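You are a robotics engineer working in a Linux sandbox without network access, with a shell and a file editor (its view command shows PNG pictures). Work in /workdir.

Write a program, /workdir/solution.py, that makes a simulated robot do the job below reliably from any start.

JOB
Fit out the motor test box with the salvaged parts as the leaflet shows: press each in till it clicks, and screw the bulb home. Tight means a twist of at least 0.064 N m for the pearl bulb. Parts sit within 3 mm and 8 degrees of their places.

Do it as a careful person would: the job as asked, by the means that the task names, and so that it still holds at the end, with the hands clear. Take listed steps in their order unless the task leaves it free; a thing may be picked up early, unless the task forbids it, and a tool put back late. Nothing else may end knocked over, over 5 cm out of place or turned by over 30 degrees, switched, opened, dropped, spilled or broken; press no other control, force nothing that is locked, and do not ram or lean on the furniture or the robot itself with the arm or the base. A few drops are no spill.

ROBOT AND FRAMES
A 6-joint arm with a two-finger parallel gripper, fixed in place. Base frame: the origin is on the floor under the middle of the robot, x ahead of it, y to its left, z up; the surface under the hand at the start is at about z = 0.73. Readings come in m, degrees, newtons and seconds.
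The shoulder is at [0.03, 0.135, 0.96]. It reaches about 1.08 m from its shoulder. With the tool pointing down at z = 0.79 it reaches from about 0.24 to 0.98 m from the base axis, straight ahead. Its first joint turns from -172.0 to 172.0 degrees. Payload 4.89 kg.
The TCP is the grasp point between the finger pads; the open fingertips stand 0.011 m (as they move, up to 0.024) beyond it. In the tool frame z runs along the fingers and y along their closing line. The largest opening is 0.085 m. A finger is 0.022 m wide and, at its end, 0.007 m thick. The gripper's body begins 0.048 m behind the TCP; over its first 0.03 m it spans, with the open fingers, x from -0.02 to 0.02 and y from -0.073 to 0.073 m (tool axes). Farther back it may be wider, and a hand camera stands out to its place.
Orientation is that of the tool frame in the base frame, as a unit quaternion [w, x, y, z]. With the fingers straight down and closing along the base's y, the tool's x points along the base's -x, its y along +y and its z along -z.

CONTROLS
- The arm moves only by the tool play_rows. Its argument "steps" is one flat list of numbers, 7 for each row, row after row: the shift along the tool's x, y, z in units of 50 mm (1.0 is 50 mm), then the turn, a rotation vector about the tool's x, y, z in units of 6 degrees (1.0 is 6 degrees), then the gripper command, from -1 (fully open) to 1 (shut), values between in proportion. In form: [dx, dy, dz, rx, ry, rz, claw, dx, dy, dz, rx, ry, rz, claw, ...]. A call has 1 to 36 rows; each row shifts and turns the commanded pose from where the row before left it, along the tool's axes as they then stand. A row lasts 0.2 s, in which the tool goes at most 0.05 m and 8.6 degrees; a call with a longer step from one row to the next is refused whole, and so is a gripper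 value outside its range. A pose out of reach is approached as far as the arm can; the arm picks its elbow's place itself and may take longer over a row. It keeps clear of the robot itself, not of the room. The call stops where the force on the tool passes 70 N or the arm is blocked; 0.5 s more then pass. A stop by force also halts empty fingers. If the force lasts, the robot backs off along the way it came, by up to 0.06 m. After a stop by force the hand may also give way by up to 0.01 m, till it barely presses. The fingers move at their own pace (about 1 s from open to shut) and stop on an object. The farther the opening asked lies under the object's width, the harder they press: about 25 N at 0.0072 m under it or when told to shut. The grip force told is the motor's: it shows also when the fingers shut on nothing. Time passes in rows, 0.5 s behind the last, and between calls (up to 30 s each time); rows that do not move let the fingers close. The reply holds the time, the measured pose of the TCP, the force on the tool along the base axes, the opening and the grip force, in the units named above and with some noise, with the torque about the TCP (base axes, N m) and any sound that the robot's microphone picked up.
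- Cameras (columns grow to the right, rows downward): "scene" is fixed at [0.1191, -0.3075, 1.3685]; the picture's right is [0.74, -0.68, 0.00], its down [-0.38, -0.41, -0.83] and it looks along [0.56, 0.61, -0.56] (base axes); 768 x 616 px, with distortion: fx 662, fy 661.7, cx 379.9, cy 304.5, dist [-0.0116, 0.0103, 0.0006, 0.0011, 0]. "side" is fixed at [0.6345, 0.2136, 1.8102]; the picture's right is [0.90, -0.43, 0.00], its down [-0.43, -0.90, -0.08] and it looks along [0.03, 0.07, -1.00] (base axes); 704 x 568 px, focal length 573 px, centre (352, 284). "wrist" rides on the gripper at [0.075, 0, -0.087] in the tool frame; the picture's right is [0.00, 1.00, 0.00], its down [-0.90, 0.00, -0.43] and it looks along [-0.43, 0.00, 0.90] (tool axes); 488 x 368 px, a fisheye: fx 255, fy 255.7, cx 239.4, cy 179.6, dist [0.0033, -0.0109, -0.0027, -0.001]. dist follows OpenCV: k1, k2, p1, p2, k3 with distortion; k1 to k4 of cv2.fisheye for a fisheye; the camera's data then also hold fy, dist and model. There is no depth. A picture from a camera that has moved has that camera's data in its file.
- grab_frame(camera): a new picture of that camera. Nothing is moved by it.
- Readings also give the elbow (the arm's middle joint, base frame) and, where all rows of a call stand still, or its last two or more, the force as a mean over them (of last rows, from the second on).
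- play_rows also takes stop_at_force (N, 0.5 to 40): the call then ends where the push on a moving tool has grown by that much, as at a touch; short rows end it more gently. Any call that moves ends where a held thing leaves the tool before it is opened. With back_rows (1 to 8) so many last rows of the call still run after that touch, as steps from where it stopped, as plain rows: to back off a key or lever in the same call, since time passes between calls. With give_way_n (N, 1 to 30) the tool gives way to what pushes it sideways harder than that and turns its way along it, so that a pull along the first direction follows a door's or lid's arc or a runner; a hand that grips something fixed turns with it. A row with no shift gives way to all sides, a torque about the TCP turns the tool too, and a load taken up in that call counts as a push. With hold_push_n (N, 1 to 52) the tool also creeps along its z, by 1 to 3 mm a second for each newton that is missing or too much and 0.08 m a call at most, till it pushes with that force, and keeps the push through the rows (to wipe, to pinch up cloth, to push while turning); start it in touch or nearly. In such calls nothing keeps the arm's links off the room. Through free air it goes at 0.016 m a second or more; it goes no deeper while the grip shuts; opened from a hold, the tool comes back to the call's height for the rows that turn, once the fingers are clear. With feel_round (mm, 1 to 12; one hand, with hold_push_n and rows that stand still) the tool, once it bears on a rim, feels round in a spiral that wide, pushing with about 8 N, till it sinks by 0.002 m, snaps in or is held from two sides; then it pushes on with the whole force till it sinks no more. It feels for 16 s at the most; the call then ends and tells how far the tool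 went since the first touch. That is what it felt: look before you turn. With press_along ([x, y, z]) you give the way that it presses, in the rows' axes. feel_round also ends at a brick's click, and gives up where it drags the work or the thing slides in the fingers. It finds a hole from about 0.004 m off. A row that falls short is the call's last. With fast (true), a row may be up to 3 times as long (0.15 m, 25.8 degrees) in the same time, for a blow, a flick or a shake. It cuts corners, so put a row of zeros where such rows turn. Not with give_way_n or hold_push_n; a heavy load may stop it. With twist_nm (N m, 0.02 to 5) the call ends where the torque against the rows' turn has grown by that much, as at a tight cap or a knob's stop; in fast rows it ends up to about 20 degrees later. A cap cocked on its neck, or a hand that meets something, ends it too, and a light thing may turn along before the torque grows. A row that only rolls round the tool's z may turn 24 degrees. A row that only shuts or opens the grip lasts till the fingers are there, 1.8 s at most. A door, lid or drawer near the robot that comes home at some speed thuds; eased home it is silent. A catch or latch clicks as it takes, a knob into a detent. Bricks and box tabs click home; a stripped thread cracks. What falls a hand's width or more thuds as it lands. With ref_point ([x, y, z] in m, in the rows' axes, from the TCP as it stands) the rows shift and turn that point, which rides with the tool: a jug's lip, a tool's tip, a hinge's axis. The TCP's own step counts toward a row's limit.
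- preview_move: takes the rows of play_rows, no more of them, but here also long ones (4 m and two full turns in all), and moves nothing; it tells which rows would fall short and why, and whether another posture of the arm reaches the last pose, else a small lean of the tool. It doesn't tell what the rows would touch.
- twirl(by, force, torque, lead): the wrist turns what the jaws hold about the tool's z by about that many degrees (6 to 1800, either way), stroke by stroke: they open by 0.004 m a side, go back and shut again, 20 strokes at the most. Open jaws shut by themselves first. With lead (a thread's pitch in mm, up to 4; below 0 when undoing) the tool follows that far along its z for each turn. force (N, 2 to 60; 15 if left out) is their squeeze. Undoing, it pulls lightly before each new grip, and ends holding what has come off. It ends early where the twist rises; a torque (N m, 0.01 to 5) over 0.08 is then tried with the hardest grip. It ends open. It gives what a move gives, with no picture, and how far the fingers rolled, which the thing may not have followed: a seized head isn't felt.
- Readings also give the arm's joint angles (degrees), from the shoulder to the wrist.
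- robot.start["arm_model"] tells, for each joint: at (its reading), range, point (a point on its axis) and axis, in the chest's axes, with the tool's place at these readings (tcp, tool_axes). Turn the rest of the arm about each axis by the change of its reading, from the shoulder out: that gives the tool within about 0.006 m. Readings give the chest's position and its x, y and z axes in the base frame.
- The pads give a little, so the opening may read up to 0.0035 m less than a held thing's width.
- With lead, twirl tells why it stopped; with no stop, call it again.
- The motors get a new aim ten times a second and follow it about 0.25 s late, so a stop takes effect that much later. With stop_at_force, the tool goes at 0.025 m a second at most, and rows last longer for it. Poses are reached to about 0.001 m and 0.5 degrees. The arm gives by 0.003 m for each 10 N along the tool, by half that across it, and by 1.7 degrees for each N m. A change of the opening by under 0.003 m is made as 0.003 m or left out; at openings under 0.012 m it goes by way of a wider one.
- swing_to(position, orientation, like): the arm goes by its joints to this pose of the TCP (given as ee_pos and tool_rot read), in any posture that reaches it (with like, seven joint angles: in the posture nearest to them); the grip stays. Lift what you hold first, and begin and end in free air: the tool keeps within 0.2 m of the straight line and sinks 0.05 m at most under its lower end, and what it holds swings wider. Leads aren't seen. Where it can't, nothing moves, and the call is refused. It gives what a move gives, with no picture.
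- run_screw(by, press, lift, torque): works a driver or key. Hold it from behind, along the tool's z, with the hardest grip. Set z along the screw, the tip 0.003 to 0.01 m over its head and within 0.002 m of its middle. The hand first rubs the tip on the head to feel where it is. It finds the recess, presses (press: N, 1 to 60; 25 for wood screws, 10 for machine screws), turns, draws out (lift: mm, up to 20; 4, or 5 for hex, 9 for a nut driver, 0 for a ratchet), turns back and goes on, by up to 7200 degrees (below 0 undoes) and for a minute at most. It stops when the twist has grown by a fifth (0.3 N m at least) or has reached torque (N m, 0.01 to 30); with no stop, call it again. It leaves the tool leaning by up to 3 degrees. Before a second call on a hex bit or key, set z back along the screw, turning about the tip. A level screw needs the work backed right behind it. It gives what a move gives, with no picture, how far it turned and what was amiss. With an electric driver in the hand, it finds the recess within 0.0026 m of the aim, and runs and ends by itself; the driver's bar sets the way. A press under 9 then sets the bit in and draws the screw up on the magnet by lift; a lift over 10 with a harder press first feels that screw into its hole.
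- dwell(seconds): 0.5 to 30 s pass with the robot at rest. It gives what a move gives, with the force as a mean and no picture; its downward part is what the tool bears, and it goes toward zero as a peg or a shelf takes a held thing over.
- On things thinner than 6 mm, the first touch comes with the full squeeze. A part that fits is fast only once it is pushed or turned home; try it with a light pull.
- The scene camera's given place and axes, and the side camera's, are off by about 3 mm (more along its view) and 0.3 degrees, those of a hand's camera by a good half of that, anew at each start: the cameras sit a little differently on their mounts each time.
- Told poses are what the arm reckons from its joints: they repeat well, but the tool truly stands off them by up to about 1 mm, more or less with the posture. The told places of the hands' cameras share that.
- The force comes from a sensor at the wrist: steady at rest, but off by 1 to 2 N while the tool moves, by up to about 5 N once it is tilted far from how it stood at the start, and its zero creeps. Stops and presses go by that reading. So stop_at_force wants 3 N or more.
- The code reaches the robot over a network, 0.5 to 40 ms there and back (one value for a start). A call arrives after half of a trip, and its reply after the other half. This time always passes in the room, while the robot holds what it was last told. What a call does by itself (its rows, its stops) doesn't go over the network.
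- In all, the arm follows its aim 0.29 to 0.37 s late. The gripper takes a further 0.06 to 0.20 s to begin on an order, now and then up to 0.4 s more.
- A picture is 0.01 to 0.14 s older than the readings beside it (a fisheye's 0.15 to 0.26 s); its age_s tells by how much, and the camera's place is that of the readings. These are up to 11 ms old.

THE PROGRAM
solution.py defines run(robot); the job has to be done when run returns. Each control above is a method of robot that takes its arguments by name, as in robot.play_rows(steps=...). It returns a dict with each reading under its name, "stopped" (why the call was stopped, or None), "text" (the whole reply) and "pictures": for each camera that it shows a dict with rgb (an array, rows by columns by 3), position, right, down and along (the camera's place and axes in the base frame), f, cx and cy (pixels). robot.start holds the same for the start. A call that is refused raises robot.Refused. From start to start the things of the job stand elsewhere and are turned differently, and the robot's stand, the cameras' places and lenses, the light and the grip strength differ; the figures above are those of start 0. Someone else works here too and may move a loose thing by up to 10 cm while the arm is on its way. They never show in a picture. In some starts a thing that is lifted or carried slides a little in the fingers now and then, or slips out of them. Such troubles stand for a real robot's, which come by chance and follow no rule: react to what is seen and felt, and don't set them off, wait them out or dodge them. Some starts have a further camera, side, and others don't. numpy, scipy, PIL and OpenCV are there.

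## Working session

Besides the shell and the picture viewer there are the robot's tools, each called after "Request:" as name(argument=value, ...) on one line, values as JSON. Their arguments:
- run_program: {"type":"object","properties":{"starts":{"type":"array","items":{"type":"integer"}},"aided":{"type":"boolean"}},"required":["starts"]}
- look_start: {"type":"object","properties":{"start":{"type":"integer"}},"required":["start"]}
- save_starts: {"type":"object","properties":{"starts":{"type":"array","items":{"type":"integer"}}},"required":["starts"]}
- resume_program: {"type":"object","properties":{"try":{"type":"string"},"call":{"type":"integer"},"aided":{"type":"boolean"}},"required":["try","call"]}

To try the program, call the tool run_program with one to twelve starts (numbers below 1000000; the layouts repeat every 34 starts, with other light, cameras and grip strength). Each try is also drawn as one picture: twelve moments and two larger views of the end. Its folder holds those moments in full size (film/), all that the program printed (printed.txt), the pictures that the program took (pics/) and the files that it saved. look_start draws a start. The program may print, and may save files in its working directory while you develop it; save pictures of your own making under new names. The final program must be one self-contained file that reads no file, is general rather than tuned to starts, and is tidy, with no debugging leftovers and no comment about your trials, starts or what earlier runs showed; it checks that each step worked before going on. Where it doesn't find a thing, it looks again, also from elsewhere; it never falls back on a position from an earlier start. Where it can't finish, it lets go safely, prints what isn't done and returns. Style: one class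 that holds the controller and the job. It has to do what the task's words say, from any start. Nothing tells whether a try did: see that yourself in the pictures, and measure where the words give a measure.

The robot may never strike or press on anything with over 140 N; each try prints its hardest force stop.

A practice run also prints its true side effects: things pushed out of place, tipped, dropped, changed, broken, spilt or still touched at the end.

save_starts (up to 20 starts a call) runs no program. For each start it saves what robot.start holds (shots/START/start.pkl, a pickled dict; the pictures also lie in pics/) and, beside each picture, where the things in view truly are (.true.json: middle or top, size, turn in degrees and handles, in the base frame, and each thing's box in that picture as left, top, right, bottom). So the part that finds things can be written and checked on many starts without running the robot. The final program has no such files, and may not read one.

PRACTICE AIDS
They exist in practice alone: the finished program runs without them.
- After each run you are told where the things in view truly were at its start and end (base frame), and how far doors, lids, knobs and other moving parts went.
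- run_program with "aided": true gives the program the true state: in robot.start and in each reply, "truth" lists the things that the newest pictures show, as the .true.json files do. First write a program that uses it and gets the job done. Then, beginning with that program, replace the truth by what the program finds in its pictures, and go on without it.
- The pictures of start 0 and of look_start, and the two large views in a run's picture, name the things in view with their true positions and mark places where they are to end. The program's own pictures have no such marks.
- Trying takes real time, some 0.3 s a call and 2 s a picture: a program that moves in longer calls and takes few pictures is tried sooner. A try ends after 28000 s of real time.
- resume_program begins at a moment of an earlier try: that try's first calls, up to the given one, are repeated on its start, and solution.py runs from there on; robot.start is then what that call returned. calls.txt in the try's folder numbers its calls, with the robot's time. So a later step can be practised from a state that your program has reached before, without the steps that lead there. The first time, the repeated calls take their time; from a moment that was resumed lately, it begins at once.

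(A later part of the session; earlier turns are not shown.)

```bash
cd /workdir && cat src/10_geometry.py src/20_things.py src/30_camera.py
```

```text
"""Fit out the motor test box: plug in the salvaged parts in the leaflet's order, screw in the bulb.

Poses are 4 x 4 matrices and lengths are metres; the tables of dimensions are in millimetres.
"""
from collections import namedtuple
from functools import lru_cache
from itertools import product
from types import SimpleNamespace

import cv2
import numpy as np
from scipy.linalg import block_diag
from scipy.ndimage import uniform_filter
from scipy.optimize import least_squares
from scipy.spatial.transform import Rotation

MM = 0.001
UP = np.array([0.0, 0.0, 1.0])


# ---------------------------------------------------------------- poses and solids

Solid = namedtuple("Solid", "pose half form colour rounding", defaults=("dark", 0.0))


def frame(at=(0, 0, 0), turn=(0, 0, 0)):
    """Pose, or stack of poses, from places and rotation vectors in degrees."""
    at, turn = np.broadcast_arrays(np.asarray(at, float), np.asarray(turn, float))
    pose = np.zeros(at.shape[:-1] + (4, 4))
    pose[..., :3, :3] = Rotation.from_rotvec(np.radians(turn)).as_matrix()
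    pose[..., :3, 3] = at
    pose[..., 3, 3] = 1
    return pose


def about(axis, degrees):
    """Turn, or stack of turns, about the axis "x", "y" or "z"."""
    return frame(turn=np.multiply.outer(degrees, np.eye(3)["xyz".index(axis)]))


def turn_of(pose):
    return Rotation.from_matrix(pose[..., :3, :3]).as_rotvec(degrees=True)


def angle_between(first, second):
    trace = (first[..., :3, :3] * second[..., :3, :3]).sum((-1, -2))
    return np.degrees(np.arccos(np.clip((trace - 1) / 2, -1, 1)))


def inverse(pose):
    return np.linalg.inv(pose)


def shifted(pose, by):
    """The pose moved along the axes of the base."""
    return frame(by) @ pose


def carry(pose, points):
    """Points given in a frame, or in each of a stack of frames, in the frame's parent."""
    return points @ np.swapaxes(pose[..., :3, :3], -1, -2) + pose[..., None, :3, 3]


def length(vectors):
    return np.sqrt(np.einsum("...i,...i", vectors, vectors))


def unit(vectors):
    return vectors / np.maximum(length(vectors), 1e-12)[..., None]


def lattice(*axes):
    """All combinations of the given values, one to a row."""
    return np.stack(np.meshgrid(*axes, indexing="ij"), -1).reshape(-1, len(axes))


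def block(x, y, deep, wide, foot, top, form="box", colour="dark", rounding=0.0):
    """Upright box, rod or ball from millimetres."""
    return Solid(frame(np.array([x, y, (foot + top) / 2]) * MM),
                 np.array([deep, wide, top - foot]) * MM / 2, form, colour, rounding * MM)


def placed(pose, solids):
    return [solid._replace(pose=pose @ solid.pose) for solid in solids]


def distance(solid, points):
    """Signed distance of points from a solid."""
    local = np.abs((points - solid.pose[:3, 3]) @ solid.pose[:3, :3])
    if solid.form == "ball":
        return length(local) - solid.half[0]
    if solid.form == "rod":
        local[..., 0], local[..., 1] = np.hypot(local[..., 0], local[..., 1]), 0
    local -= solid.half
    deepest = np.maximum(np.maximum(local[..., 0], local[..., 1]), local[..., 2])
    return length(np.maximum(local, 0)) + np.minimum(deepest, 0)


def gaps(points, solids, limit=0.03):
    """Distance of each point from the nearest solid, cut off at the limit."""
    flat = points.reshape(-1, 3)
    x, y, z = np.ascontiguousarray(flat.T)
    least = np.full(len(flat), float(limit))
    low, high = flat.min(0, initial=np.inf), flat.max(0, initial=-np.inf)
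    for solid in solids:
        reach = np.abs(solid.pose[:3, :3]) @ solid.half + limit
        start, end = solid.pose[:3, 3] - reach, solid.pose[:3, 3] + reach
        if (start < high).all() and (end > low).all():
            near = np.flatnonzero((z < end[2]) & (y > start[1]) & (y < end[1])
                                  & (x > start[0]) & (x < end[0]))
            least[near] = np.minimum(least[near], distance(solid, flat[near]))
    return least.reshape(points.shape[:-1])


def ray_depth(solid, origin, rays):
    """How far unit rays go until they meet a solid; infinite where they miss it."""
    start = (origin - solid.pose[:3, 3]) @ solid.pose[:3, :3]
    way = solid.pose[:3, :3].T @ rays.T + 1e-12
    curved = {"box": 0, "rod": 2, "ball": 3}[solid.form]
    enter, leave = np.zeros(len(rays)), np.full(len(rays), np.inf)
    if curved:
        a, b = (way[:curved] ** 2).sum(0), start[:curved] @ way[:curved]
        root = np.sqrt(np.maximum(b * b - a * (start[:curved] @ start[:curved] - solid.half[0] ** 2), 0))
        enter, leave = np.maximum((-b - root) / a, 0), (-b + root) / a
    for axis in range(curved, 3):
        middle, span = -start[axis] / way[axis], solid.half[axis] / np.abs(way[axis])
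        enter, leave = np.maximum(enter, middle - span), np.minimum(leave, middle + span)
    return np.where(enter < leave, enter, np.inf)


def cast(solids, origin, rays):
    """Depth and index of the first solid along each unit ray."""
    flat = rays.reshape(-1, 3)
    depth, index = np.full(len(flat), np.inf), np.full(len(flat), -1)
    for number, solid in enumerate(solids):
        offset = solid.pose[:3, 3] - origin
        tangent = offset @ offset - solid.half @ solid.half
        near = np.flatnonzero(flat @ offset > (np.sqrt(tangent) if tangent > 0 else -np.inf))
        if len(near):
            found = ray_depth(solid, origin, flat[near])
            closer = found < depth[near]
            depth[near[closer]], index[near[closer]] = found[closer], number
    return depth.reshape(rays.shape[:-1]), index.reshape(rays.shape[:-1])


def skin(solid, spacing):
    """Points spread over the surface of a solid."""
    counts = np.maximum(np.ceil(2 * solid.half / spacing - 1e-6), 1 if solid.form == "box" else 2)
    points = lattice(*[np.linspace(-1, 1, int(count) + 1) for count in counts])
    points = points[np.abs(points).max(1) > 0.999]
    curved = {"box": 0, "rod": 2, "ball": 3}[solid.form]
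    if curved:
        points[:, :curved] = unit(points[:, :curved]) * np.abs(points[:, :curved]).max(1)[:, None]
    return carry(solid.pose, points * solid.half)


# ---------------------------------------------------------------- arm and hand

SHOULDER = np.array([0.06, 0.0, 0.96])
UPPER_ARM, FOREARM, WRIST_ASIDE, WRIST_AHEAD, TOOL_LENGTH = 0.425, 0.392, 0.134, 0.1, 0.242
JOINT_RANGE = np.radians([(-165, 165), (-90, 105), (16, 150), (-60, 235), (22, 158), (-168, 168)])
FULL_OPENING = 0.085
PAD_WIDTH, PAD_LENGTH = 0.022, 0.0375
DOWN = about("y", 180)
CAMERA_MOUNT = frame((0.075, 0, -0.087)) @ about("y", -25.55) @ about("z", 90)


def arm_joints(tool):
    """Joint angles, elbow up, for a tool pose or a stack of them."""
    along = tool[..., :3, 2]
    wrist = tool[..., :3, 3] - TOOL_LENGTH * along - SHOULDER
    radius = np.maximum(length(wrist[..., :2]), WRIST_ASIDE)
    pan = np.arctan2(wrist[..., 1], wrist[..., 0]) - np.arcsin(WRIST_ASIDE / radius)
    out = np.stack([np.cos(pan), np.sin(pan), 0 * pan], -1)
    aside = np.cross(UP, out)
    link = unit(np.cross(along, aside))
    end = wrist - WRIST_AHEAD * link
    ahead, height = (end * out).sum(-1), end[..., 2]
    bend = np.arccos(np.clip((ahead ** 2 + height ** 2 - UPPER_ARM ** 2 - FOREARM ** 2)
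                             / (2 * UPPER_ARM * FOREARM), -1, 1))
    lift = np.arctan2(ahead, height) - np.arctan2(FOREARM * np.sin(bend), UPPER_ARM + FOREARM * np.cos(bend))
    pitch = lift + bend + np.arctan2(link[..., 2], (link * out).sum(-1))
    swing = np.arccos(np.clip((along * aside).sum(-1), -1, 1))
    roll = np.arctan2((link * tool[..., :3, 1]).sum(-1), -(link * tool[..., :3, 0]).sum(-1))
    return np.stack([pan, lift, bend, pitch, swing, roll], -1)


def arm_pose(joints):
    """Tool poses, and the middles of balls that enclose forearm and wrist, for rows of joint angles."""
    pan, lift, bend, pitch, swing, roll = joints.T[..., None]
    out = np.hstack([np.cos(pan), np.sin(pan), 0 * pan])
    aside = np.cross(UP, out)
    elbow = SHOULDER + UPPER_ARM * (np.sin(lift) * out + np.cos(lift) * UP)
    end = elbow + FOREARM * (np.sin(lift + bend) * out + np.cos(lift + bend) * UP)
    link = np.cos(pitch - lift - bend) * out + np.sin(pitch - lift - bend) * UP
    wrist = end + WRIST_ASIDE * aside + WRIST_AHEAD * link
    along = np.cos(swing) * aside + np.sin(swing) * np.cross(aside, link)
    across = np.cross(along, link)
    tool = frame(wrist + TOOL_LENGTH * along)
    tool[:, :3, :3] = np.stack([-np.cos(roll) * link - np.sin(roll) * across,
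                                np.sin(roll) * link - np.cos(roll) * across, along], -1)
    balls = ([end + share * (elbow - end) for share in (0.15, 0.3, 0.45, 0.6, 0.8, 1)]
             + [end + step * aside for step in (-0.025, 0.01, 0.05, 0.09)]
             + [wrist - step * link for step in (0.125, 0.09, 0.045)]
             + [wrist + step * along for step in (-0.025, 0.01, 0.05, 0.09)])
    return tool, np.stack(balls, 1)


def reachable(tool):
    joints = arm_joints(tool)
    return ((joints > JOINT_RANGE[:, 0]) & (joints < JOINT_RANGE[:, 1])).all(-1)


def tip_reach(opening):
    """How far the fingertips stand beyond the TCP; they swing on links."""
    return np.sqrt(0.0575 ** 2 - (opening / 2 - 0.0057) ** 2) - 0.033


@lru_cache(maxsize=None)
def hand_solids(opening_mm):
    """The gripper in the tool frame: the two pads, their backs, the links, the body, the camera."""
    def link(start, end, deep, thick):
        (y0, z0), (y1, z1) = start, end
        pose = frame(np.array([0, y0 + y1, z0 + z1]) * MM / 2, (np.degrees(np.arctan2(y0 - y1, z1 - z0)), 0, 0))
        return Solid(pose, np.array([deep, thick, np.hypot(y1 - y0, z1 - z0) + thick]) * MM / 2, "box")

    face, tip = opening_mm / 2, tip_reach(opening_mm * MM) / MM
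    crank = 0.68 - 0.8 * opening_mm / 85
    inner, outer = (face + 7.5, tip - 44.5), (face + 25.5, tip - 51)
    knee = (30.6 + 31.7 * np.cos(crank), -83.5 + 31.7 * np.sin(crank))
    finger = [block(0, face + 3.75, 22, 7.5, tip - 37.5, tip),
              block(0, face + 10, 15, 7, tip - 40, tip - 17),
              link(inner, outer, 28, 13), link((13.2, -77.5), inner, 39, 12),
              link(knee, outer, 28, 12), link((30.6, -83.5), knee, 28, 16)]
    pairs = [solid for pair in zip(finger, placed(about("z", 180), finger)) for solid in pair]
    return pairs + [block(0, 0, 60, 76, -92, -60), block(0, 0, 82, 82, -150, -85, "rod"),
                    block(-45, 0, 24, 36, -135, -88), block(55, 0, 40, 22, -130, -98),
                    *placed(CAMERA_MOUNT, [block(0, 0, 44, 28, -26, -1)])]


@lru_cache(maxsize=None)
def hand_points(opening_mm):
    """Surface points of the fingers, and of the rest of the hand."""
    solids = hand_solids(opening_mm)
    return (np.vstack([skin(solid, 0.0076) for solid in solids[:4]]),
            np.vstack([skin(solid, 0.02) for solid in solids[4:]]))


# ---------------------------------------------------------------- the things of the job
# The box's frame lies on the table under its middle, x towards the leaflet. A part's frame
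# lies between the tips of its pins and has the box's axes when the part sits in its socket.

TABLE_HEIGHT = 0.73
PIN_LENGTH, THREAD_LENGTH = 0.012, 0.0065
SOCKET_TOP, LAMP_SOCKET_TOP, HOLDER_TOP = 61, 75, 26

# kind, x, y, width
SOCKETS = [("jumper link", -68, 94, 34), ("jumper link", -68, -88, 34),
           ("fuse", -5, 66, 44), ("fuse", -5, 10, 44), ("fuse", -5, 122, 44),
           ("blue relay", -5, -122, 30), ("black relay", -5, -55, 36), ("pilot light", 62, -122, 28),
           ("yellow capacitor", 62, -55, 30), ("grey capacitor", 62, 20, 38)]
LAMP_SOCKET = (62, 105)

# kind, x, y, depth, width, turn of a part that stands in it
HOLDERS = [("jumper link", -100, -215, 26, 34, 0), ("jumper link", -10, 290, 34, 26, 90),
           ("fuse", -10, -215, 45, 26, 0), ("fuse", 80, -290, 45, 26, 0), ("fuse", -100, 290, 45, 26, 0),
           ("blue relay", -10, -290, 26, 26, 90), ("black relay", -10, 215, 29, 28, 0),
           ("pilot light", -100, 215, 26, 27, 0), ("yellow capacitor", 80, -215, 26, 26, 90),
           ("grey capacitor", 80, 290, 26, 26, 0), ("bulb", 80, 215, 38, 38, 0)]

LEAFLET_WIDTH, LEAFLET_HEIGHT, LEAFLET_LEAN = 420, 300, 28

SOCKET_SOLIDS = ([block(x, y, wide, wide, 30, SOCKET_TOP, "box", "pale") for _, x, y, wide in SOCKETS]
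                 + [block(*LAMP_SOCKET, 37, 37, 30, LAMP_SOCKET_TOP, "rod", "pale"),
                    block(*LAMP_SOCKET, 45, 45, 30, 55, "rod", "pale")])
BOX_SOLIDS = [block(0, 0, 200, 320, 0, 47)] + SOCKET_SOLIDS
# The table, the wall behind it, the board and its holders.
BOARD_SOLIDS = [block(0, 0, 1600, 3000, -100, 0, "box", "table"), block(480, 0, 200, 3000, -100, 1500, "box", "table"),
                block(-10, 0, 290, 650, -20, 12, "box", "wood"),
                *(block(x, y, deep, wide, 0, HOLDER_TOP + 4 * (kind == "bulb"), "box", "wood")
                  for kind, x, y, deep, wide, _ in HOLDERS)]
# The leaning sheet and its foot, from the middle of the sheet's lower edge.
LEAFLET_SOLIDS = [*placed(about("y", LEAFLET_LEAN), [block(10, 0, 20, LEAFLET_WIDTH, 0, LEAFLET_HEIGHT, "box", "pale")]),
                  block(98, 0, 190, LEAFLET_WIDTH, -10, 3, "box", "pale")]


def kind_of_part(body, pins, marks=(), label=None):
    """A kind of part: the solids of its body, of its pins and of the marks on it, and a relay's label."""
    volumes = [solid.half.prod() for solid in body]
    points = np.vstack([skin(solid, 0.007) for solid in body + pins])
    telltale_heights = (0.002, points[:, 2].max() + 0.001 if label else 0.006)
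    return SimpleNamespace(body=body, pins=pins, marks=list(marks), label=label, bulk=body + pins,
                           colours={solid.colour for solid in (*body, *pins, *marks)},
                           colour=body[0].colour, round=body[0].form != "box", screws=body[0].form == "ball",
                           middle=np.average([solid.pose[:3, 3] for solid in body], 0, volumes),
                           points=points, telltales=lattice((-0.003, 0.003), (-0.003, 0.003), telltale_heights))


def middle_of(kind, pose):
    return carry(pose, kind.middle[None])[0]


def blade(x, y, deep, wide):
    return block(x, y, deep, wide, 0, 12, "box", "brass")


def pin(y, thick):
    return block(0, y, thick, thick, 0, 14, "rod", "brass", 1.4)


KINDS = {
    "jumper link": kind_of_part([block(0, 0, 13, 32, 12, 36, "box", "red", 3.1)], [pin(-9.5, 3), pin(9.5, 3)]),
    "fuse": kind_of_part([block(0, 0, 44, 20, 12, 23.5, "box", "pale", 2),
                          block(0, 0, 36, 15, 22.5, 40.7, "box", "pale", 3.1)],
                         [blade(-13, 0, 8, 1), blade(13, 0, 8, 1)]),
    "blue relay": kind_of_part([block(0, 0, 25, 23, 12, 38, "box", "blue", 1.6)],
                               [blade(-4, -5, 6, 1), blade(-4, 5, 6, 1), blade(6.2, 0, 1, 6)], label=("10", 0.008)),
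    "black relay": kind_of_part([block(0, 0, 29, 29, 12, 40, "box", "dark", 1.7)],
                                [blade(1, -8, 6.3, 1), blade(1, 8, 6.3, 1), blade(-5.7, 0, 6.3, 1),
                                 blade(8.3, 0, 1, 6.3)], label=("30", 0.0107)),
    "pilot light": kind_of_part([block(0, 0, 24, 24, 12, 30, "rod", "green", 1.3),
                                 block(0, 0, 19, 19, 20, 46.3, "rod", "green", 9.5)], [pin(-6.2, 3.7), pin(6.2, 3.7)]),
    "yellow capacitor": kind_of_part([block(0, 0, 26, 26, 12, 56, "rod", "yellow", 2)],
                                     [blade(0, -4.6, 6.2, 1), blade(0, 4.6, 6.2, 1)],
                                     [block(0, 0, 26.2, 26.2, 38.8, 43.8, "rod")]),
    "grey capacitor": kind_of_part([block(0, 0, 34, 34, 12, 68, "rod", "pale", 2)],
                                   [blade(0, -7, 6.2, 1), blade(0, 7, 6.2, 1)],
                                   [block(0, 0, 34.2, 34.2, 46, 52.2, "rod")]),
    "bulb": kind_of_part([block(0, 0, 45, 45, 27.5, 72.5, "ball", "pale", 22.5),
                          block(0, 0, 26.5, 26.5, 19, 40, "rod", "pale", 3)],
                         [block(0, 0, 25.6, 25.6, 0, 22, "rod", "table", 3)]),
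}


# ---------------------------------------------------------------- cameras

Lens = namedtuple("Lens", "focal centre dist fisheye size")


def lens_of(picture):
    return Lens((picture["f"], picture.get("fy", picture["f"])), (picture["cx"], picture["cy"]),
                tuple(picture.get("dist", (0,) * 5)), picture.get("model") == "fisheye",
                picture["rgb"].shape[1::-1])


def fixed_view(picture):
    """A picture of a camera that stands in the room."""
    pose = frame(picture["position"])
    pose[:3, :3] = np.column_stack([picture["right"], picture["down"], picture["along"]])
    return SimpleNamespace(rgb=picture["rgb"], lens=lens_of(picture), pose=pose,
                           clear=np.ones(picture["rgb"].shape[:2], np.float32))


def fisheye_radius(lens, angle):
    return angle * np.polyval([*lens.dist[3::-1], 1], angle * angle)


def project(lens, pose, points):
    """Pixels at which a camera sees points."""
    x, y, z = np.moveaxis((points - pose[:3, 3]) @ pose[:3, :3], -1, 0)
    if lens.fisheye:
        radius = np.hypot(x, y) + 1e-12
        scale = fisheye_radius(lens, np.minimum(np.arctan2(radius, z), 1.4)) / radius
        x, y = x * scale, y * scale
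    else:
        k1, k2, p1, p2, k3 = lens.dist
        x, y = np.clip([x / np.maximum(z, 1e-6), y / np.maximum(z, 1e-6)], -1.2, 1.2)
        square = x * x + y * y
        scale = np.polyval([k3, k2, k1, 1], square)
        x, y = (x * scale + 2 * p1 * x * y + p2 * (square + 2 * x * x),
                y * scale + 2 * p2 * x * y + p1 * (square + 2 * y * y))
    return np.stack([x, y], -1) * lens.focal + lens.centre


@lru_cache(maxsize=None)
def fisheye_rays(lens):
    """Unit ray of every pixel, in the camera's frame."""
    spread = (np.stack(np.meshgrid(*map(np.arange, lens.size)), -1) - lens.centre) / lens.focal
    angles = np.linspace(0, 1.4, 500)
    angle = np.interp(length(spread), fisheye_radius(lens, angles), angles)[..., None]
    return np.concatenate([unit(spread) * np.sin(angle), np.cos(angle)], -1)


def sample(image, pixels, method=cv2.INTER_LINEAR):
    """Values of an image at a two-dimensional array of pixels; zero outside it."""
    return cv2.remap(image, pixels.astype(np.float32), None, method)


def blur(image, sigma):
    return cv2.GaussianBlur(image.astype(np.float32), (0, 0), sigma)


def grow(mask, pixels):
    kernel = cv2.getStructuringElement(cv2.MORPH_ELLIPSE, (2 * pixels + 1,) * 2)
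    return cv2.dilate(mask.astype(np.uint8), kernel) > 0


def peaks(curves):
    """Place, to a fraction of a step, and height of the highest value in each row."""
    rows, best = np.arange(len(curves)), curves[:, 1:-1].argmax(1) + 1
    before, top, after = curves[rows, best - 1], curves[rows, best], curves[rows, best + 1]
    return best + np.clip((before - after) / (2 * (before + after) - 4 * top - 1e-9), -1, 1), top


# ---------------------------------------------------------------- finding the box and the leaflet

def search_box(view, guess, reach, turns, step):
    """Best match of the pattern of pale sockets on the dark case: its quality and the box's pose."""
    def plane(half_x, half_y):
        xs, ys = (np.arange(-round(half / step), round(half / step) + 1) * step for half in (half_x, half_y))
        return lattice(xs, ys, [(SOCKET_TOP - 1) * MM]).reshape(len(xs), len(ys), 3)

    pattern = blur(gaps(plane(0.095, 0.155), SOCKET_SOLIDS) < 0, 1)
    ground = plane(reach + 0.095, reach + 0.155)
    pale = np.sqrt(blur(view.rgb[..., 2], 0.8))
    best = (-1.0, guess)
    for turned in guess @ about("z", turns):
        top = sample(pale, project(view.lens, inverse(turned) @ view.pose, ground))
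        match = cv2.matchTemplate(top, pattern, cv2.TM_CCOEFF_NORMED)
        match[cv2.matchTemplate(top, pattern, cv2.TM_CCOEFF) < 0.2 * pattern.size] = 0
        if match.max() > best[0]:
            cell = np.unravel_index(match.argmax(), match.shape) - (np.array(match.shape) - 1) / 2
            best = (float(match.max()), turned @ frame((*cell * step, 0)))
    return best


def socket_edges():
    """Points on the upper edges of the sockets, the edges' directions and their outward normals."""
    rows = []
    for (_, x, y, wide), side in product(SOCKETS, about("z", [0, 90, 180, 270])):
        outward, along = side[:3, 0], side[:3, 1]
        for share in np.linspace(-0.38, 0.38, 6):
            point = (x, y, SOCKET_TOP) + outward * (wide / 2 + 0.25) + along * wide * share
            rows.append((point * MM, along, outward))
    return np.swapaxes(rows, 0, 1)


def calibrate(views, box, mount, mount_stiffness, screens):
    """Fit the box's pose and the hand camera's mount to the sockets' edges; also the misfit in pixels."""
    points, along, outward = socket_edges()

    def changed(x):
        return box @ frame(x[:3] * MM, (0, 0, x[3])), mount @ frame(x[4:7] * MM, x[7:])

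    def find_edges(view, x, reach):
        new_box, new_mount = changed(x)
        camera = inverse(new_box) @ view.tool @ new_mount
        pixels, ahead, outside = (project(view.lens, camera, points + step * MM) for step in (0, along, outward))
        normal = unit(ahead - pixels)[:, ::-1] * (1, -1)
        normal *= np.sign(((outside - pixels) * normal).sum(1))[:, None]
        steps = np.arange(-reach - 1, reach + 1.01, 0.25)
        line = pixels[:, None] + steps[:, None] * normal[:, None]
        profile = sample(blur(view.rgb.mean(2), 0.7), line, cv2.INTER_CUBIC)
        place, drop = peaks(profile[:, :-6] - profile[:, 6:])
        eye, spots = (view.tool @ new_mount)[:3, 3], carry(new_box, points + 0.003 * np.stack([outward, -outward]))
        hidden = cast(screens, eye, unit(spots - eye))[0] < length(spots - eye) + 0.03
        seen = (drop > 12) & (sample(view.clear, line).min(1) > 0.99) & ~hidden.any(0)
        return seen, (pixels + (steps[3] + place[:, None] / 4) * normal)[seen], normal[seen]

    def misfit(x, edges):
        new_box, new_mount = changed(x)
        errors = [((project(view.lens, inverse(new_box) @ view.tool @ new_mount, points[seen]) - pixels)
                   * normal).sum(1) for view, (seen, pixels, normal) in zip(views, edges)]
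        return np.concatenate(errors + [mount_stiffness * x[4:] * np.repeat((0.3, 2), 3)])

    x = np.zeros(10)
    for reach in (6, 4, 2, 2):
        fit = least_squares(misfit, x, loss="soft_l1", f_scale=0.3,
                            args=([find_edges(view, x, reach) for view in views],))
        x = fit.x
    enough = len(fit.fun) > len(points) * len(views) / (3 + len(screens))
    return *changed(x), np.median(np.abs(fit.fun)) if enough else np.inf


def search_leaflet(views, guess, reach, step):
    """Pose near the guess at which the sheet's border is palest against its surroundings."""
    half, height = LEAFLET_WIDTH * MM / 2, LEAFLET_HEIGHT * MM
    border = np.array([(0, y, z, 0, 0, way) for y in np.linspace(-half, half, 16)[1:-1]
                       for z, way in ((0, -1), (height, 1))]
                      + [(0, way * half, z, 0, way, 0) for z in np.linspace(0, height, 14)[1:-1] for way in (-1, 1)])
    band = border[:, 3:] * max(step, 0.002)
    points = carry(about("y", LEAFLET_LEAN), np.vstack([border[:, :3] - band, border[:, :3] + band]))
    x, y, turn = lattice(*[np.arange(-count, count + 1) * step for count in reach]).T
    poses = guess @ frame(np.column_stack([x, y, 0 * x])) @ about("z", np.degrees(turn / half))
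    total = np.zeros(len(poses))
    for view in views:
        pixels = project(view.lens, view.pose, carry(poses, points))
        inside, outside = np.split(sample(np.log(blur(view.rgb[..., 2], 0.8) + 10), pixels), 2, 1)
        seen = np.minimum(*np.split(sample(view.clear, pixels), 2, 1)) > 0.99
        total += (np.clip(inside - outside, -0.6, 0.6) * seen).sum(1)
    return poses[total.argmax()]
```

```bash
cd /workdir && cat src/40_parts.py src/50_paths.py
```

```text
# ---------------------------------------------------------------- colours

# Mean and spread of the tones log(red / green), log(green / blue) and log(green).
COLOURS = {
    "wood": ((0.37, 0.51, 4.80), (0.05, 0.05, 0.40)),
    "table": ((0.33, 0.33, 4.55), (0.04, 0.05, 0.30)),
    "pale": ((0.16, 0.19, 5.00), (0.07, 0.06, 0.40)),
    "dark": ((0.28, 0.25, 3.80), (0.09, 0.10, 0.32)),
    "red": ((1.20, 0.43, 3.80), (0.16, 0.16, 0.45)),
    "green": ((-0.42, 0.70, 4.40), (0.18, 0.15, 0.45)),
    "blue": ((-0.10, -0.27, 4.20), (0.11, 0.10, 0.45)),
    "yellow": ((0.38, 1.40, 4.80), (0.08, 0.20, 0.40)),
    "brass": ((0.42, 0.85, 4.40), (0.10, 0.15, 0.55)),
}
WOOD, TABLE, PALE = range(3)


def tones_of(rgb):
    return np.log(np.maximum(rgb, 0) + np.float32(8)) @ np.float32([[1, 0, 0], [-1, 1, 1], [0, -1, 0]])


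def colours_met(solids, origin, rays):
    """Depth and number of the colour of what each ray meets."""
    depth, index = cast(solids, origin, rays)
    return depth, np.array([list(COLOURS).index(solid.colour) for solid in solids] + [TABLE])[index]


def white_balance(view, solids):
    """How the tones of board and table differ in this picture from their usual ones."""
    depth, met = colours_met(solids, view.pose[:3, 3], fisheye_rays(view.lens)[::6, ::6] @ view.pose[:3, :3].T)
    plain = (met < PALE) & (depth < 0.5) & (view.clear[::6, ::6] > 0)
    if plain.sum() < 100:
        return np.zeros(3, np.float32)
    usual = np.float32([COLOURS["wood"][0], COLOURS["table"][0]])[met[plain]]
    return np.median(tones_of(view.rgb[::6, ::6][plain]) - usual, 0)


def evidence_of(tones, expected, colours, bridge):
    """For each colour: how much better, from -1 to 1, it explains each pixel than what is expected there.

    Print and stripes up to the given number of pixels wide are bridged.
    """
    unlike = np.stack([length((tones - np.float32(mean)) / np.float32(spread)) for mean, spread in COLOURS.values()])
    usual = np.take_along_axis(unlike, expected[None], 0)[0]
    unlike[TABLE] += 3 * (expected == WOOD)
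    maps = {}
    for colour in colours:
        own = list(COLOURS).index(colour)
        other = np.minimum(usual, np.delete(unlike, own, 0).min(0) + 0.7)
        kernel = cv2.getStructuringElement(cv2.MORPH_ELLIPSE, (1 if colour == "brass" else bridge,) * 2)
        maps[colour] = cv2.morphologyEx(np.clip((other - unlike[own]) / 1.5, -1, 1), cv2.MORPH_CLOSE, kernel)
    return maps


# ---------------------------------------------------------------- finding the parts

SURE_FIT, GOOD_FIT, HELD_FIT, POOR_FIT = 0.48, 0.38, 0.27, 0.18
SURE_LEAD = 5
VOTE_STEP = 0.007
PATCH_STEP, PATCH_SIZE = 0.0005, 220


def colour_votes(views, board, solids):
    """Points that fill the space over the table, and for each colour how well the views agree on it there."""
    axes = [np.arange(*span, VOTE_STEP) for span in ((-0.35, 0.33), (-0.58, 0.58), (0.006, 0.11))]
    points = carry(board, lattice(*axes)).reshape(len(axes[0]), -1, 3)
    colours = {kind.colour for kind in KINDS.values()}
    votes, count = dict.fromkeys(colours, 0), 1.5
    for view in views:
        eye = view.pose[:3, 3]
        depth, met = colours_met(solids, eye, fisheye_rays(view.lens)[::2, ::2] @ view.pose[:3, :3].T)
        maps = evidence_of(tones_of(blur(view.rgb, 1)[::2, ::2]) - view.balance, met, colours, 5)
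        pixels, far = project(view.lens, view.pose, points) / 2, length(points - eye)
        weight = ((sample(np.minimum(depth, 0.6) * view.clear[::2, ::2], pixels, cv2.INTER_NEAREST) > far)
                  * np.minimum(0.25 / far, 1) ** 2)
        count = count + weight
        for colour in colours:
            alike = grow(met >= PALE if colour == "dark" else met == list(COLOURS).index(colour), 2)
            votes[colour] = votes[colour] + weight * sample(np.minimum(maps[colour], ~alike), pixels)
    shape = [len(axis) for axis in axes]
    free = np.abs(gaps(points, solids, 0.07) - 0.034) < 0.031
    return points.reshape(*shape, 3), {colour: np.maximum(free * vote / count, 0).reshape(shape)
                                       for colour, vote in votes.items()}


def blobs(points, votes, size):
    """Middles of the strongest clusters of votes."""
    votes, found = votes.copy(), []
    for _ in range(6):
        smooth = uniform_filter(votes, 3)
        if smooth.max() < 0.02:
            break
        middle = points[np.unravel_index(smooth.argmax(), smooth.shape)]
        some = votes > 0
        for _ in range(4):
            middle = np.average(points[some], 0, votes[some] * (length(points[some] - middle) < size) + 1e-12)
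        found.append((middle, smooth.max()))
        votes[some] *= length(points[some] - middle) > size * 1.1
    return found


def cut_patch(view, middle, solids, colours):
    """The picture round a point as a camera aimed straight at that point would show it."""
    eye = view.pose[:3, 3]
    along = unit(middle - eye)
    right = unit(np.cross(view.pose[:3, 1], along))
    pose = frame(eye)
    pose[:3, :3] = np.column_stack([right, np.cross(along, right), along])
    steps = (np.arange(PATCH_SIZE) - (PATCH_SIZE - 1) / 2) * PATCH_STEP
    plane = middle + steps[:, None] * right + steps[:, None, None] * pose[:3, 1]
    pixels = project(view.lens, view.pose, plane)
    rgb = sample(view.rgb.astype(np.float32), pixels, cv2.INTER_CUBIC)
    depth, met = (array.repeat(2, 0).repeat(2, 1) for array in
                  colours_met(solids, eye, unit(plane[::2, ::2] + plane[1::2, 1::2] - 2 * eye)))
    depth = np.minimum(depth, 2) * (sample(view.clear, pixels) > 0.99)
    return SimpleNamespace(pose=pose, into=inverse(pose), far=length(middle - eye), rgb=blur(rgb, 0.7),
                           depth=cv2.erode(depth.astype(np.float32), np.ones((5, 5))), clear=depth > 0,
                           evidence={colour: values * (depth > 0) for colour, values in
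                                     evidence_of(tones_of(blur(rgb, 1)) - view.balance, met, colours, 13).items()})


def patch_pixels(patch, points):
    """Pixels of points that are given in the patch's own frame."""
    return points[..., :2] / points[..., 2:] * (patch.far / PATCH_STEP) + (PATCH_SIZE - 1) / 2


@lru_cache(maxsize=None)
def rounded_points(half, form, rounding):
    around, up = np.radians(lattice(np.arange(7.5, 360, 15), np.arange(-82.5, 90, 15))).T
    ways = np.column_stack([np.cos(around) * np.cos(up), np.sin(around) * np.cos(up), np.sin(up)])
    core = np.sign(ways) if form == "box" else np.column_stack([unit(ways[:, :2]), np.sign(ways[:, 2])])
    return core * (np.array(half) - rounding) + ways * rounding


def hull_points(solid):
    """Points whose convex hull is the solid with its rounded edges."""
    return carry(solid.pose, rounded_points(tuple(solid.half), solid.form, solid.rounding))


def all_turns(kind):
    """Orientations about twenty degrees apart; those that look the same are left out."""
    spins = about("z", [0] if kind.round else np.arange(0, 180, 22.5))
    return np.vstack([about("z", around) @ about("y", tilt) @ spins for tilt in np.arange(0, 181, 22.5)
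                      for around in np.linspace(0, 360, int(17 * np.sin(np.radians(tilt))) + 1, endpoint=False)])


def rough_poses(kind, patches, middle, count):
    """The best different poses by the overlap of the body's outline with its colour."""
    turns = all_turns(kind) @ frame(-kind.middle)
    shifts = lattice(*[np.arange(-3, 4) * 0.003] * 3)
    cell = 5
    cells = lattice(*[np.arange(PATCH_SIZE // cell) * cell] * 2)[:, ::-1]
    total = 0
    for patch in patches:
        shapes = np.zeros((len(turns), PATCH_SIZE // cell, PATCH_SIZE // cell), np.uint8)
        for solid in kind.body:
            points = hull_points(solid._replace(half=solid.half - 0.001))[::5]
            pixels = patch_pixels(patch, carry(patch.into @ frame(middle) @ turns, points))
            for shape, cloud in zip(shapes, np.int32(pixels * 16 / cell)):
                cv2.fillConvexPoly(shape, cv2.convexHull(cloud), 1, shift=4)
        evidence = np.maximum(patch.evidence[kind.colour], -1.0 * (patch.depth > patch.far - 0.01))
        moved = sample(blur(evidence, 2), cells + (shifts @ patch.pose[:3, :2] / PATCH_STEP)[:, None])
        total = total + np.float32(shapes.reshape(len(turns), -1)) @ moved.T
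    scores, poses = total.max(1), frame(middle + shifts[total.argmax(1)]) @ turns
    chosen = []
    while len(chosen) < count and np.isfinite(scores.max()):
        chosen.append(poses[scores.argmax()])
        scores[np.minimum(*[angle_between(poses, chosen[-1] @ about("z", spin)) for spin in (0, 180)]) < 40] = -np.inf
    return chosen


def outline(patch, solids, spacing):
    """Visible points on the solids' outlines, in the patch's frame, their outward normals in the picture,
    the numbers of their solids and whether a solid of the same colour lies behind them."""
    solids, rows = placed(patch.into, solids), []
    for number, solid in enumerate(solids):
        points = hull_points(solid)
        pixels = patch_pixels(patch, points)
        ring = cv2.convexHull(np.float32(pixels), returnPoints=False)[:, 0]
        ring = np.append(ring, ring[0])
        sides = np.diff(pixels[ring], axis=0)
        run = np.append(0, np.cumsum(length(sides)))
        places = np.arange(0.5, run[-1], spacing / PATCH_STEP)
        side = np.searchsorted(run, places) - 1
        share = ((places - run[side]) / (run[side + 1] - run[side]))[:, None]
        rows.append((points[ring[side]] * (1 - share) + points[ring[side + 1]] * share,
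                     unit(sides[side])[:, ::-1] * (1, -1), np.full(len(side), number)))
    points, normals, numbers = map(np.concatenate, zip(*rows))
    shown, inner = np.ones(len(points), bool), np.zeros(len(points), bool)
    for number, solid in enumerate(solids if len(solids) > 1 else []):
        depth = np.where(numbers == number, np.inf, ray_depth(solid, np.zeros(3), unit(points)))
        shown &= depth > length(points)
        inner |= np.isfinite(depth) & np.array([other.colour == solid.colour for other in solids])[numbers]
    return points[shown], normals[shown], numbers[shown], inner[shown]


def find_outline(patch, solids, reach):
    """Search the picture across the outline: its points and normals, how far off it was found and how surely."""
    points, normals, numbers, inner = outline(patch, solids, 0.0015)
    steps = np.arange(-round(reach / PATCH_STEP) - 2, round(reach / PATCH_STEP) + 3)
    lines = patch_pixels(patch, points)[:, None] + steps[:, None] * normals[:, None]
    seen = sample(patch.depth, lines, cv2.INTER_NEAREST) > length(points)[:, None] - 0.006
    evidence = np.zeros(seen.shape)
    for number in np.unique(numbers):
        evidence[numbers == number] = sample(patch.evidence[solids[number].colour], lines[numbers == number])
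    evidence = np.maximum(evidence, -1.0 * seen) * ~inner[:, None]
    rgb = sample(patch.rgb, lines)
    change = length(rgb[:, 2:] - rgb[:, :-2]) / (rgb.mean((1, 2))[:, None] + 20) * patch.far / 0.12
    fit = (0.5 * (np.cumsum(evidence, 1) - evidence / 2)[:, 1:-1]
           + np.log1p((change * (seen[:, 2:] & seen[:, :-2]) / 0.08) ** 2) - 1.5 * (steps[1:-1] / steps[-2]) ** 2)
    place, top = peaks(fit)
    chance = np.exp(fit - fit.max(1)[:, None])
    spread = (chance * (np.arange(fit.shape[1]) - place[:, None]) ** 2).sum(1) / chance.sum(1)
    sure = (top >= fit.max(1)) * seen[:, len(steps) // 2] * np.clip(change[np.arange(len(fit)), np.int32(place + 0.5)] / 0.15, 0, 1) ** 2
    return points, normals, (place + steps[1]) * PATCH_STEP, sure / (1 + spread / (2 + reach / MM)), seen[:, len(steps) // 2]


def refine(kind, solids, pose, patches, reaches, tether=np.zeros((6, 6))):
    """Move the pose, against the tether's pull, until the solids' outlines lie on the edges in the pictures.

    Each picture may be a little off by itself. Returns the pose, these offsets and the share of the outline found.
    """
    offsets = np.zeros((len(patches), 2))
    moved = np.zeros(6 + offsets.size)
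    stiffness = block_diag(tether, 25 * np.eye(offsets.size))
    damping = np.diag([0.3] * 3 + [0.02] * 3 + [0] * offsets.size)
    for reach in reaches:
        middle = middle_of(kind, pose)
        rows, errors, weights, count = [], [], [], 0
        for number, patch in enumerate(patches):
            seen_at = shifted(pose, patch.pose[:3, :2] @ offsets[number])
            points, normals, error, sure, seen = find_outline(patch, placed(seen_at, solids), reach * MM)
            way = np.column_stack([normals, -(normals * points[:, :2]).sum(1) / points[:, 2]])
            way = way * (patch.far / points[:, 2:]) @ patch.pose[:3, :3].T
            row = np.zeros((len(way), 6 + offsets.size))
            row[:, :3], row[:, 3:6] = way, np.radians(np.cross(carry(patch.pose, points) - middle, way)) / MM
            row[:, 6 + 2 * number:8 + 2 * number] = normals
            rows.append(row)
            errors.append(error / MM)
            weights.append(sure * min(0.15 / patch.far, 1) ** 2)
            count += seen.sum() * min(0.15 / patch.far, 1) ** 2
        rows, errors, weights = map(np.concatenate, (rows, errors, weights))
        step = np.zeros(len(moved))
        for scale in (0.6, 0.35, 0.25):
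            robust = weights / (1 + ((errors - rows @ step) / (scale * reach)) ** 2)
            step = np.linalg.solve(rows.T @ (rows * robust[:, None]) + stiffness + damping,
                                   rows.T @ (robust * errors) - stiffness @ moved)
        pose = frame(middle + step[:3] * MM, step[3:6]) @ shifted(pose, -middle)
        moved = moved + step
        offsets = moved[6:].reshape(-1, 2) * MM
    found = (weights * np.exp(-((errors - rows @ step) / 0.6) ** 2)).sum()
    return SimpleNamespace(pose=pose, offsets=offsets, found=found, quality=found / (count + 10))


def detail_support(patch, kind, pose):
    """How much the picture speaks for, or against, the pins and marks that the pose would show."""
    solids = placed(pose, kind.body + kind.pins + kind.marks)
    points, normals, numbers, inner = outline(patch, solids, 0.001)
    pixels = patch_pixels(patch, points)
    seen = (numbers >= len(kind.body)) & (sample(patch.depth, pixels[None], cv2.INTER_NEAREST)[0] > length(points) - 0.003)
    if not seen.any():
        return 0.0
    pixels, normals, numbers, inner = pixels[seen], normals[seen], numbers[seen], inner[seen]
    tangents = normals[:, ::-1] * (1, -1)
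    rgb = sample(patch.rgb, pixels + np.stack([normals, -normals, tangents, -tangents]))
    across, along = length(rgb[::2] - rgb[1::2]) / (rgb.mean((0, 2)) + 20) * patch.far / 0.12
    edge = (across ** 2 - along ** 2) / (across ** 2 + along ** 2 + 0.2 ** 2)
    colour = np.zeros(len(pixels))
    for number in np.unique(numbers):
        inside, outside = sample(patch.evidence[solids[number].colour], pixels + np.stack([-1.5 * normals, 2.5 * normals]))
        colour += (inside - outside) * (numbers == number)
    return (edge + (0.3 * colour - 0.35) * ~inner).sum() * min(0.15 / patch.far, 1) ** 2


@lru_cache(maxsize=None)
def label_picture(rating):
    """The print on a relay, as it reads from the robot's side of the box."""
    picture = np.zeros((48, 48), np.float32)
    for word, (left, right), (top, bottom) in (("RELAY", (4, 44), (9, 19)), (rating, (4, 25), (27, 42)),
                                               ("A", (30, 44), (27, 42))):
        sheet = cv2.putText(np.zeros((100, 300), np.uint8), word, (20, 80), cv2.FONT_HERSHEY_SIMPLEX, 2, 255, 8)
        x, y, wide, high = cv2.boundingRect(sheet)
        picture[top:bottom, left:right] = cv2.resize(sheet[y:y + high, x:x + wide], (right - left, bottom - top),
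                                                     interpolation=cv2.INTER_AREA)
    return blur(picture, 1.3)


def label_support(patch, kind, pose):
    """How much the picture speaks for, or against, the label that the pose would show."""
    rating, half = kind.label
    steps = -(np.arange(48) - 23.5) * half / 20
    points = carry(patch.into @ pose, lattice(steps, steps, [kind.points[:, 2].max()])).reshape(48, 48, 3)
    facing = -unit(points[24, 24]) @ (patch.into @ pose)[:3, 2]
    pixels = patch_pixels(patch, points)
    seen = sample(patch.depth, pixels, cv2.INTER_NEAREST) > length(points) - 0.003
    if facing < 0.25 or seen.mean() < 0.4:
        return 0.0
    shade = np.log(sample(patch.rgb, pixels)[seen].mean(1) + 8)
    match = np.cov(shade, label_picture(rating)[seen])
    match = match[0, 1] / np.sqrt((match[0, 0] + 0.05 ** 2) * match[1, 1])
    return (match - 0.3) * seen.mean() * min(facing * 0.25 / patch.far, 1)


def tilt_of(pose):
    return np.degrees(np.arccos(np.clip(pose[..., 2, 2], -1, 1)))


def difference(kind, poses, pose):
    """Angle between orientations, not counting turns that leave the part as it was."""
    if kind.screws:
        return tilt_of(inverse(pose) @ poses)
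    return np.min([angle_between(poses, pose @ about("z", spin)) for spin in (0, 0 if kind.label else 180)], 0)


def unrest(kind, pose, solids):
    """How far a part in this pose would hover over, or sink into, the things round it."""
    points = carry(pose, kind.points)
    whole = [solid for solid in solids if solid.half.max() > 0.03]
    gap = gaps(points, solids)
    sunk = min(gaps(points, whole).min(), gap[kind.points[:, 2] > (0.025 if kind.screws else 0.0119)].min())
    return max(gap.min() - 0.002, 0) + max(-sunk - 0.002, 0)


def patches_round(kind, views, middle, solids, most=6):
    """Patches of the pictures that show a place best, and from the most different sides."""
    points = middle + lattice(*[(-0.008, 0.008)] * 3)
    eyes = np.array([view.pose[:3, 3] for view in views])
    shown = [sample(view.clear, project(view.lens, view.pose, points)[None]).mean() for view in views]
    worth = shown * share_in_sight(points, eyes, solids) * np.minimum(0.15 / length(eyes - middle), 1) ** 2
    patches = []
    while len(patches) < most and worth.max() > 0.03:
        best = worth.argmax()
        patches.append(cut_patch(views[best], middle, solids, kind.colours))
        worth *= np.minimum(0.3 + length(unit(eyes - middle) - unit(eyes[best] - middle)), 1)
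        worth[best] = 0
    return patches


def twins(kind, pose):
    """The poses in which the body has nearly the same outline."""
    if kind.label:
        turns = frame(turn=Rotation.create_group("O").as_rotvec(degrees=True))
    elif kind.screws:
        turns = frame(turn=-turn_of(pose)) @ all_turns(kind)
    else:
        turns = about("x", [0, 180][:3 - len(kind.body)])
    return pose @ kind.body[0].pose @ turns @ inverse(kind.body[0].pose)


def merit(kind, fit, pose, patches):
    """How well a fitted pose, or a twin of it, explains the pictures."""
    total = fit.found
    for patch, offset in zip(patches, fit.offsets):
        seen_at = shifted(pose, patch.pose[:3, :2] @ offset)
        total += detail_support(patch, kind, seen_at) + (100 * label_support(patch, kind, seen_at) if kind.label else 0)
    return total


def locate(kind, views, middle, solids, guess, tries):
    """A part's pose near a place, the quality of the fit and its lead over the next best pose; or None."""
    patches = patches_round(kind, views, middle, solids)
    if len(patches) < 2:
        return None
    fits = []
    for pose in ([] if guess is None else [guess]) + rough_poses(kind, patches[:4], middle, tries):
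        fits.append(refine(kind, kind.body, pose, patches, (5, 4, 3, 2, 2, 1.5)))
        best = max(fits, key=lambda fit: fit.found)
        if len(fits) >= 5 and best.quality > SURE_FIT:
            break
    poses = np.vstack([twins(kind, best.pose), [best.pose]])
    misfit = np.array([unrest(kind, pose, solids) for pose in poses])
    fits = [refine(kind, kind.body, pose, patches, (2.5, 2, 1.5, 1.5)) for pose in poses[misfit < misfit.min() + 0.004]]
    spins = about("z", np.arange(0, 180, 5) if kind.round and not kind.screws else [0])
    choices = [(fit, pose) for fit in fits for pose in fit.pose @ spins]
    poses = np.array([pose for _, pose in choices])
    merits = (np.array([merit(kind, fit, pose, patches) for fit, pose in choices])
              - np.repeat([10 * unrest(kind, fit.pose, solids) / MM for fit in fits], len(spins)))
    best = refine(kind, kind.bulk, poses[merits.argmax()], patches, (1.5, 1, 1))
    if tilt_of(best.pose) < (10 if kind.screws else 3):
        middle = middle_of(kind, best.pose)
        best.pose = frame(middle, np.degrees(np.cross(best.pose[:3, 2], UP))) @ shifted(best.pose, -middle)
    rivals = np.where(difference(kind, poses, best.pose) > 14, merits, merits.max() - 100)
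    best.lead, best.rival = merits.max() - rivals.max(), poses[rivals.argmax()]
    return best


def survey(names, views, board, solids, false_places):
    """Find as many of the named parts as the views show beside the known solids: (name, fit) for each."""
    points, votes = colour_votes(views, board, solids)
    found = []
    for name in sorted(names, key=lambda name: (KINDS[name].colour in ("pale", "dark"), -KINDS[name].middle[2])):
        kind, fits = KINDS[name], []
        for middle, _ in blobs(points, votes[kind.colour], 0.028):
            if all(length(middle - place) > 0.012 for place in false_places):
                fits += filter(None, [locate(kind, views, middle, solids, None, 15)])
            if fits and fits[-1].quality > GOOD_FIT:
                break
        best = max(fits, key=lambda fit: fit.quality, default=None)
        if best and best.quality > POOR_FIT:
            found.append((name, best))
            solids = solids + placed(best.pose, kind.body)
            votes[kind.colour] *= gaps(points, solids[-len(kind.body):]) > 0.007
    return found



def apart_by(kind, pose, other):
    return length(carry(pose, kind.points) - carry(other, kind.points)).mean()


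def glance(kind, view, pose, solids):
    """Fit a part near the pose where it should lie, in one picture."""
    patch = cut_patch(view, middle_of(kind, pose), solids, kind.colours)
    fit = refine(kind, kind.bulk, pose, [patch], (5, 4, 3, 2, 1.5, 1.5), np.diag([3, 3, 3, 1, 1, 1]))
    fit.shift = apart_by(kind, fit.pose, pose)
    return fit


def glance_in_hand(kind, view, pose, opening, solids):
    """Fit a held part in one picture; it can have slid between the pads, most easily downwards."""
    middle, closing = middle_of(kind, pose), view.tool[:3, 1]
    view = SimpleNamespace(**dict(vars(view), clear=np.ones_like(view.clear)))
    patch = cut_patch(view, middle, solids + placed(view.tool, hand_solids(round(opening / MM))[:12]), kind.colours)
    sliding = np.diag([0.15, 0.15, 0.03]) + 30 * np.outer(closing, closing)
    tether = block_diag(sliding, 3 * np.eye(3) - 2.3 * np.outer(closing, closing))
    across = unit(np.cross(closing, middle - view.pose[:3, 3]))
    way = np.linalg.solve(sliding, across)
    fits = [refine(kind, kind.bulk + kind.marks, shifted(pose, way * slide / (way @ across)), [patch],
                   (3, 2, 1.5, 1.5, 1, 1), tether) for slide in np.arange(-2, 3) * 0.0035]
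    for fit in fits:
        fit.shift = apart_by(kind, fit.pose, pose)
    return max(fits, key=lambda fit: fit.found - fit.shift / MM)


# ---------------------------------------------------------------- paths and viewpoints

ROW_SHIFT, ROW_TURN = 0.045, 8.0
ARM_RADIUS = 0.058
CORNERS = {form: skin(Solid(frame(), np.ones(3), form), 2) for form in ("box", "rod", "ball")}


def corners_of(solids):
    return np.vstack([carry(solid.pose, CORNERS[solid.form] * solid.half) for solid in solids])


def clearance(tools, opening, solids, load=None, limit=0.03):
    """Least gap between the solids and the hand, the arm or the load's points, for each tool pose."""
    fingers, rest = hand_points(round(opening / MM))
    fine = fingers if load is None else np.vstack([fingers, load])
    balls = arm_pose(arm_joints(tools))[1]
    return np.min([gaps(carry(tools, fine), solids, limit).min(1),
                   gaps(carry(inverse(tools), corners_of(solids)), hand_solids(round(opening / MM)), limit).min(1),
                   gaps(carry(tools, rest), solids, limit + 0.002).min(1) - 0.002,
                   gaps(balls, solids, limit + ARM_RADIUS).min(1) - ARM_RADIUS], 0)


def straight(start, goal, shift=ROW_SHIFT):
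    """Evenly spaced poses on the straight line to the goal."""
    way, turn = goal[:3, 3] - start[:3, 3], turn_of(inverse(start) @ goal)
    count = int(max(length(way) / shift, length(turn) / ROW_TURN)) + 1
    shares = np.arange(1, count + 1)[:, None] / count
    return frame(shares * way) @ start @ frame(turn=shares * turn)


def by_joints(start, goal, pace=1.0):
    """Poses to the goal with all joints turning evenly, spaced by a share of the longest row."""
    first, last = arm_joints(start), arm_joints(goal)
    shares = np.linspace(0, 1, 41)
    dense = arm_pose(first + shares[:, None] * (last - first))[0]
    rows = np.maximum(length(np.diff(dense[:, :3, 3], axis=0)) / ROW_SHIFT,
                      angle_between(dense[:-1], dense[1:]) / ROW_TURN)
    progress = np.r_[0, np.cumsum(rows + 1e-9)] / pace
    shares = np.interp(np.linspace(0, progress[-1], int(progress[-1]) + 2)[1:], progress, shares)
    return arm_pose(first + shares[:, None] * (last - first))[0]


def travel_time(start, goals):
    turns = np.degrees(np.abs(arm_joints(goals)[..., 5] - arm_joints(start)[..., 5]))
    return 0.2 * np.maximum(length(goals[..., :3, 3] - start[..., :3, 3]) / ROW_SHIFT,
                            np.maximum(angle_between(start, goals), turns - 30) / ROW_TURN)


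def raised(tool, height, inward=0.0):
    """The pose lifted to a height and drawn towards the robot, as far as the reach demands."""
    tool = shifted(tool, UP * max(height - tool[2, 3], 0))
    home = unit((SHOULDER - tool[:3, 3]) * (1, 1, 0))
    choices = shifted(tool, np.outer(inward + np.arange(0, 0.2, 0.005), home))
    return choices[(arm_joints(choices)[:, 2] > np.radians(12)).argmax()]


def route(start, goal, opening, solids, load):
    """Stations of the lowest roomy way to the goal, or else of the freest one; None if all are blocked."""
    room = min(0.016, clearance(np.array([start, goal]), opening, solids, load).min() - 0.002)
    base = min(start[2, 3], goal[2, 3])
    best, best_gap = None, min(room, 0.004)
    for back, inward, rise in product((0, 0.05), (0, 0.1), (0, 0.03, 0.06, 0.09, 0.12, 0.16, 0.22)):
        first, last = start @ frame(-back * UP), goal @ frame(-back * UP)
        stations = [start]
        for pose in (first, raised(first, base + rise), raised(first, base + rise, inward),
                     raised(last, base + rise, inward), raised(last, base + rise), last, goal):
            if not np.allclose(pose, stations[-1], atol=1e-5):
                stations.append(pose)
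        way = np.vstack([[start]] + [by_joints(*leg, 0.4) for leg in zip(stations, stations[1:])])
        gap = clearance(way, opening, solids, load).min()
        if gap > room:
            return stations[1:]
        if gap > best_gap:
            best, best_gap = stations[1:], gap
    return best


def viewpoints(target):
    """Tool poses from which the hand camera has the target in the open part of its picture."""
    turns = (about("z", np.arange(0, 360, 22.5))[:, None] @ about("y", [-42, -32, -18, 0, 15]) @ DOWN)
    rays = unit(np.array([(0, -0.35, 1), (0, 0, 1), (0, 0.25, 1), (0.45, -0.15, 1), (-0.45, -0.15, 1)]))
    spots = carry(CAMERA_MOUNT, np.vstack([rays * far for far in (0.12, 0.15, 0.19, 0.25)]))
    return (frame(target) @ turns.reshape(-1, 1, 4, 4) @ frame(-spots)).reshape(-1, 4, 4)


def share_in_sight(points, eyes, solids):
    """Share of the points that is in sight from each of the eyes."""
    return np.mean([cast(solids, point, unit(eyes - point))[0] > length(eyes - point) for point in points], 0)
```

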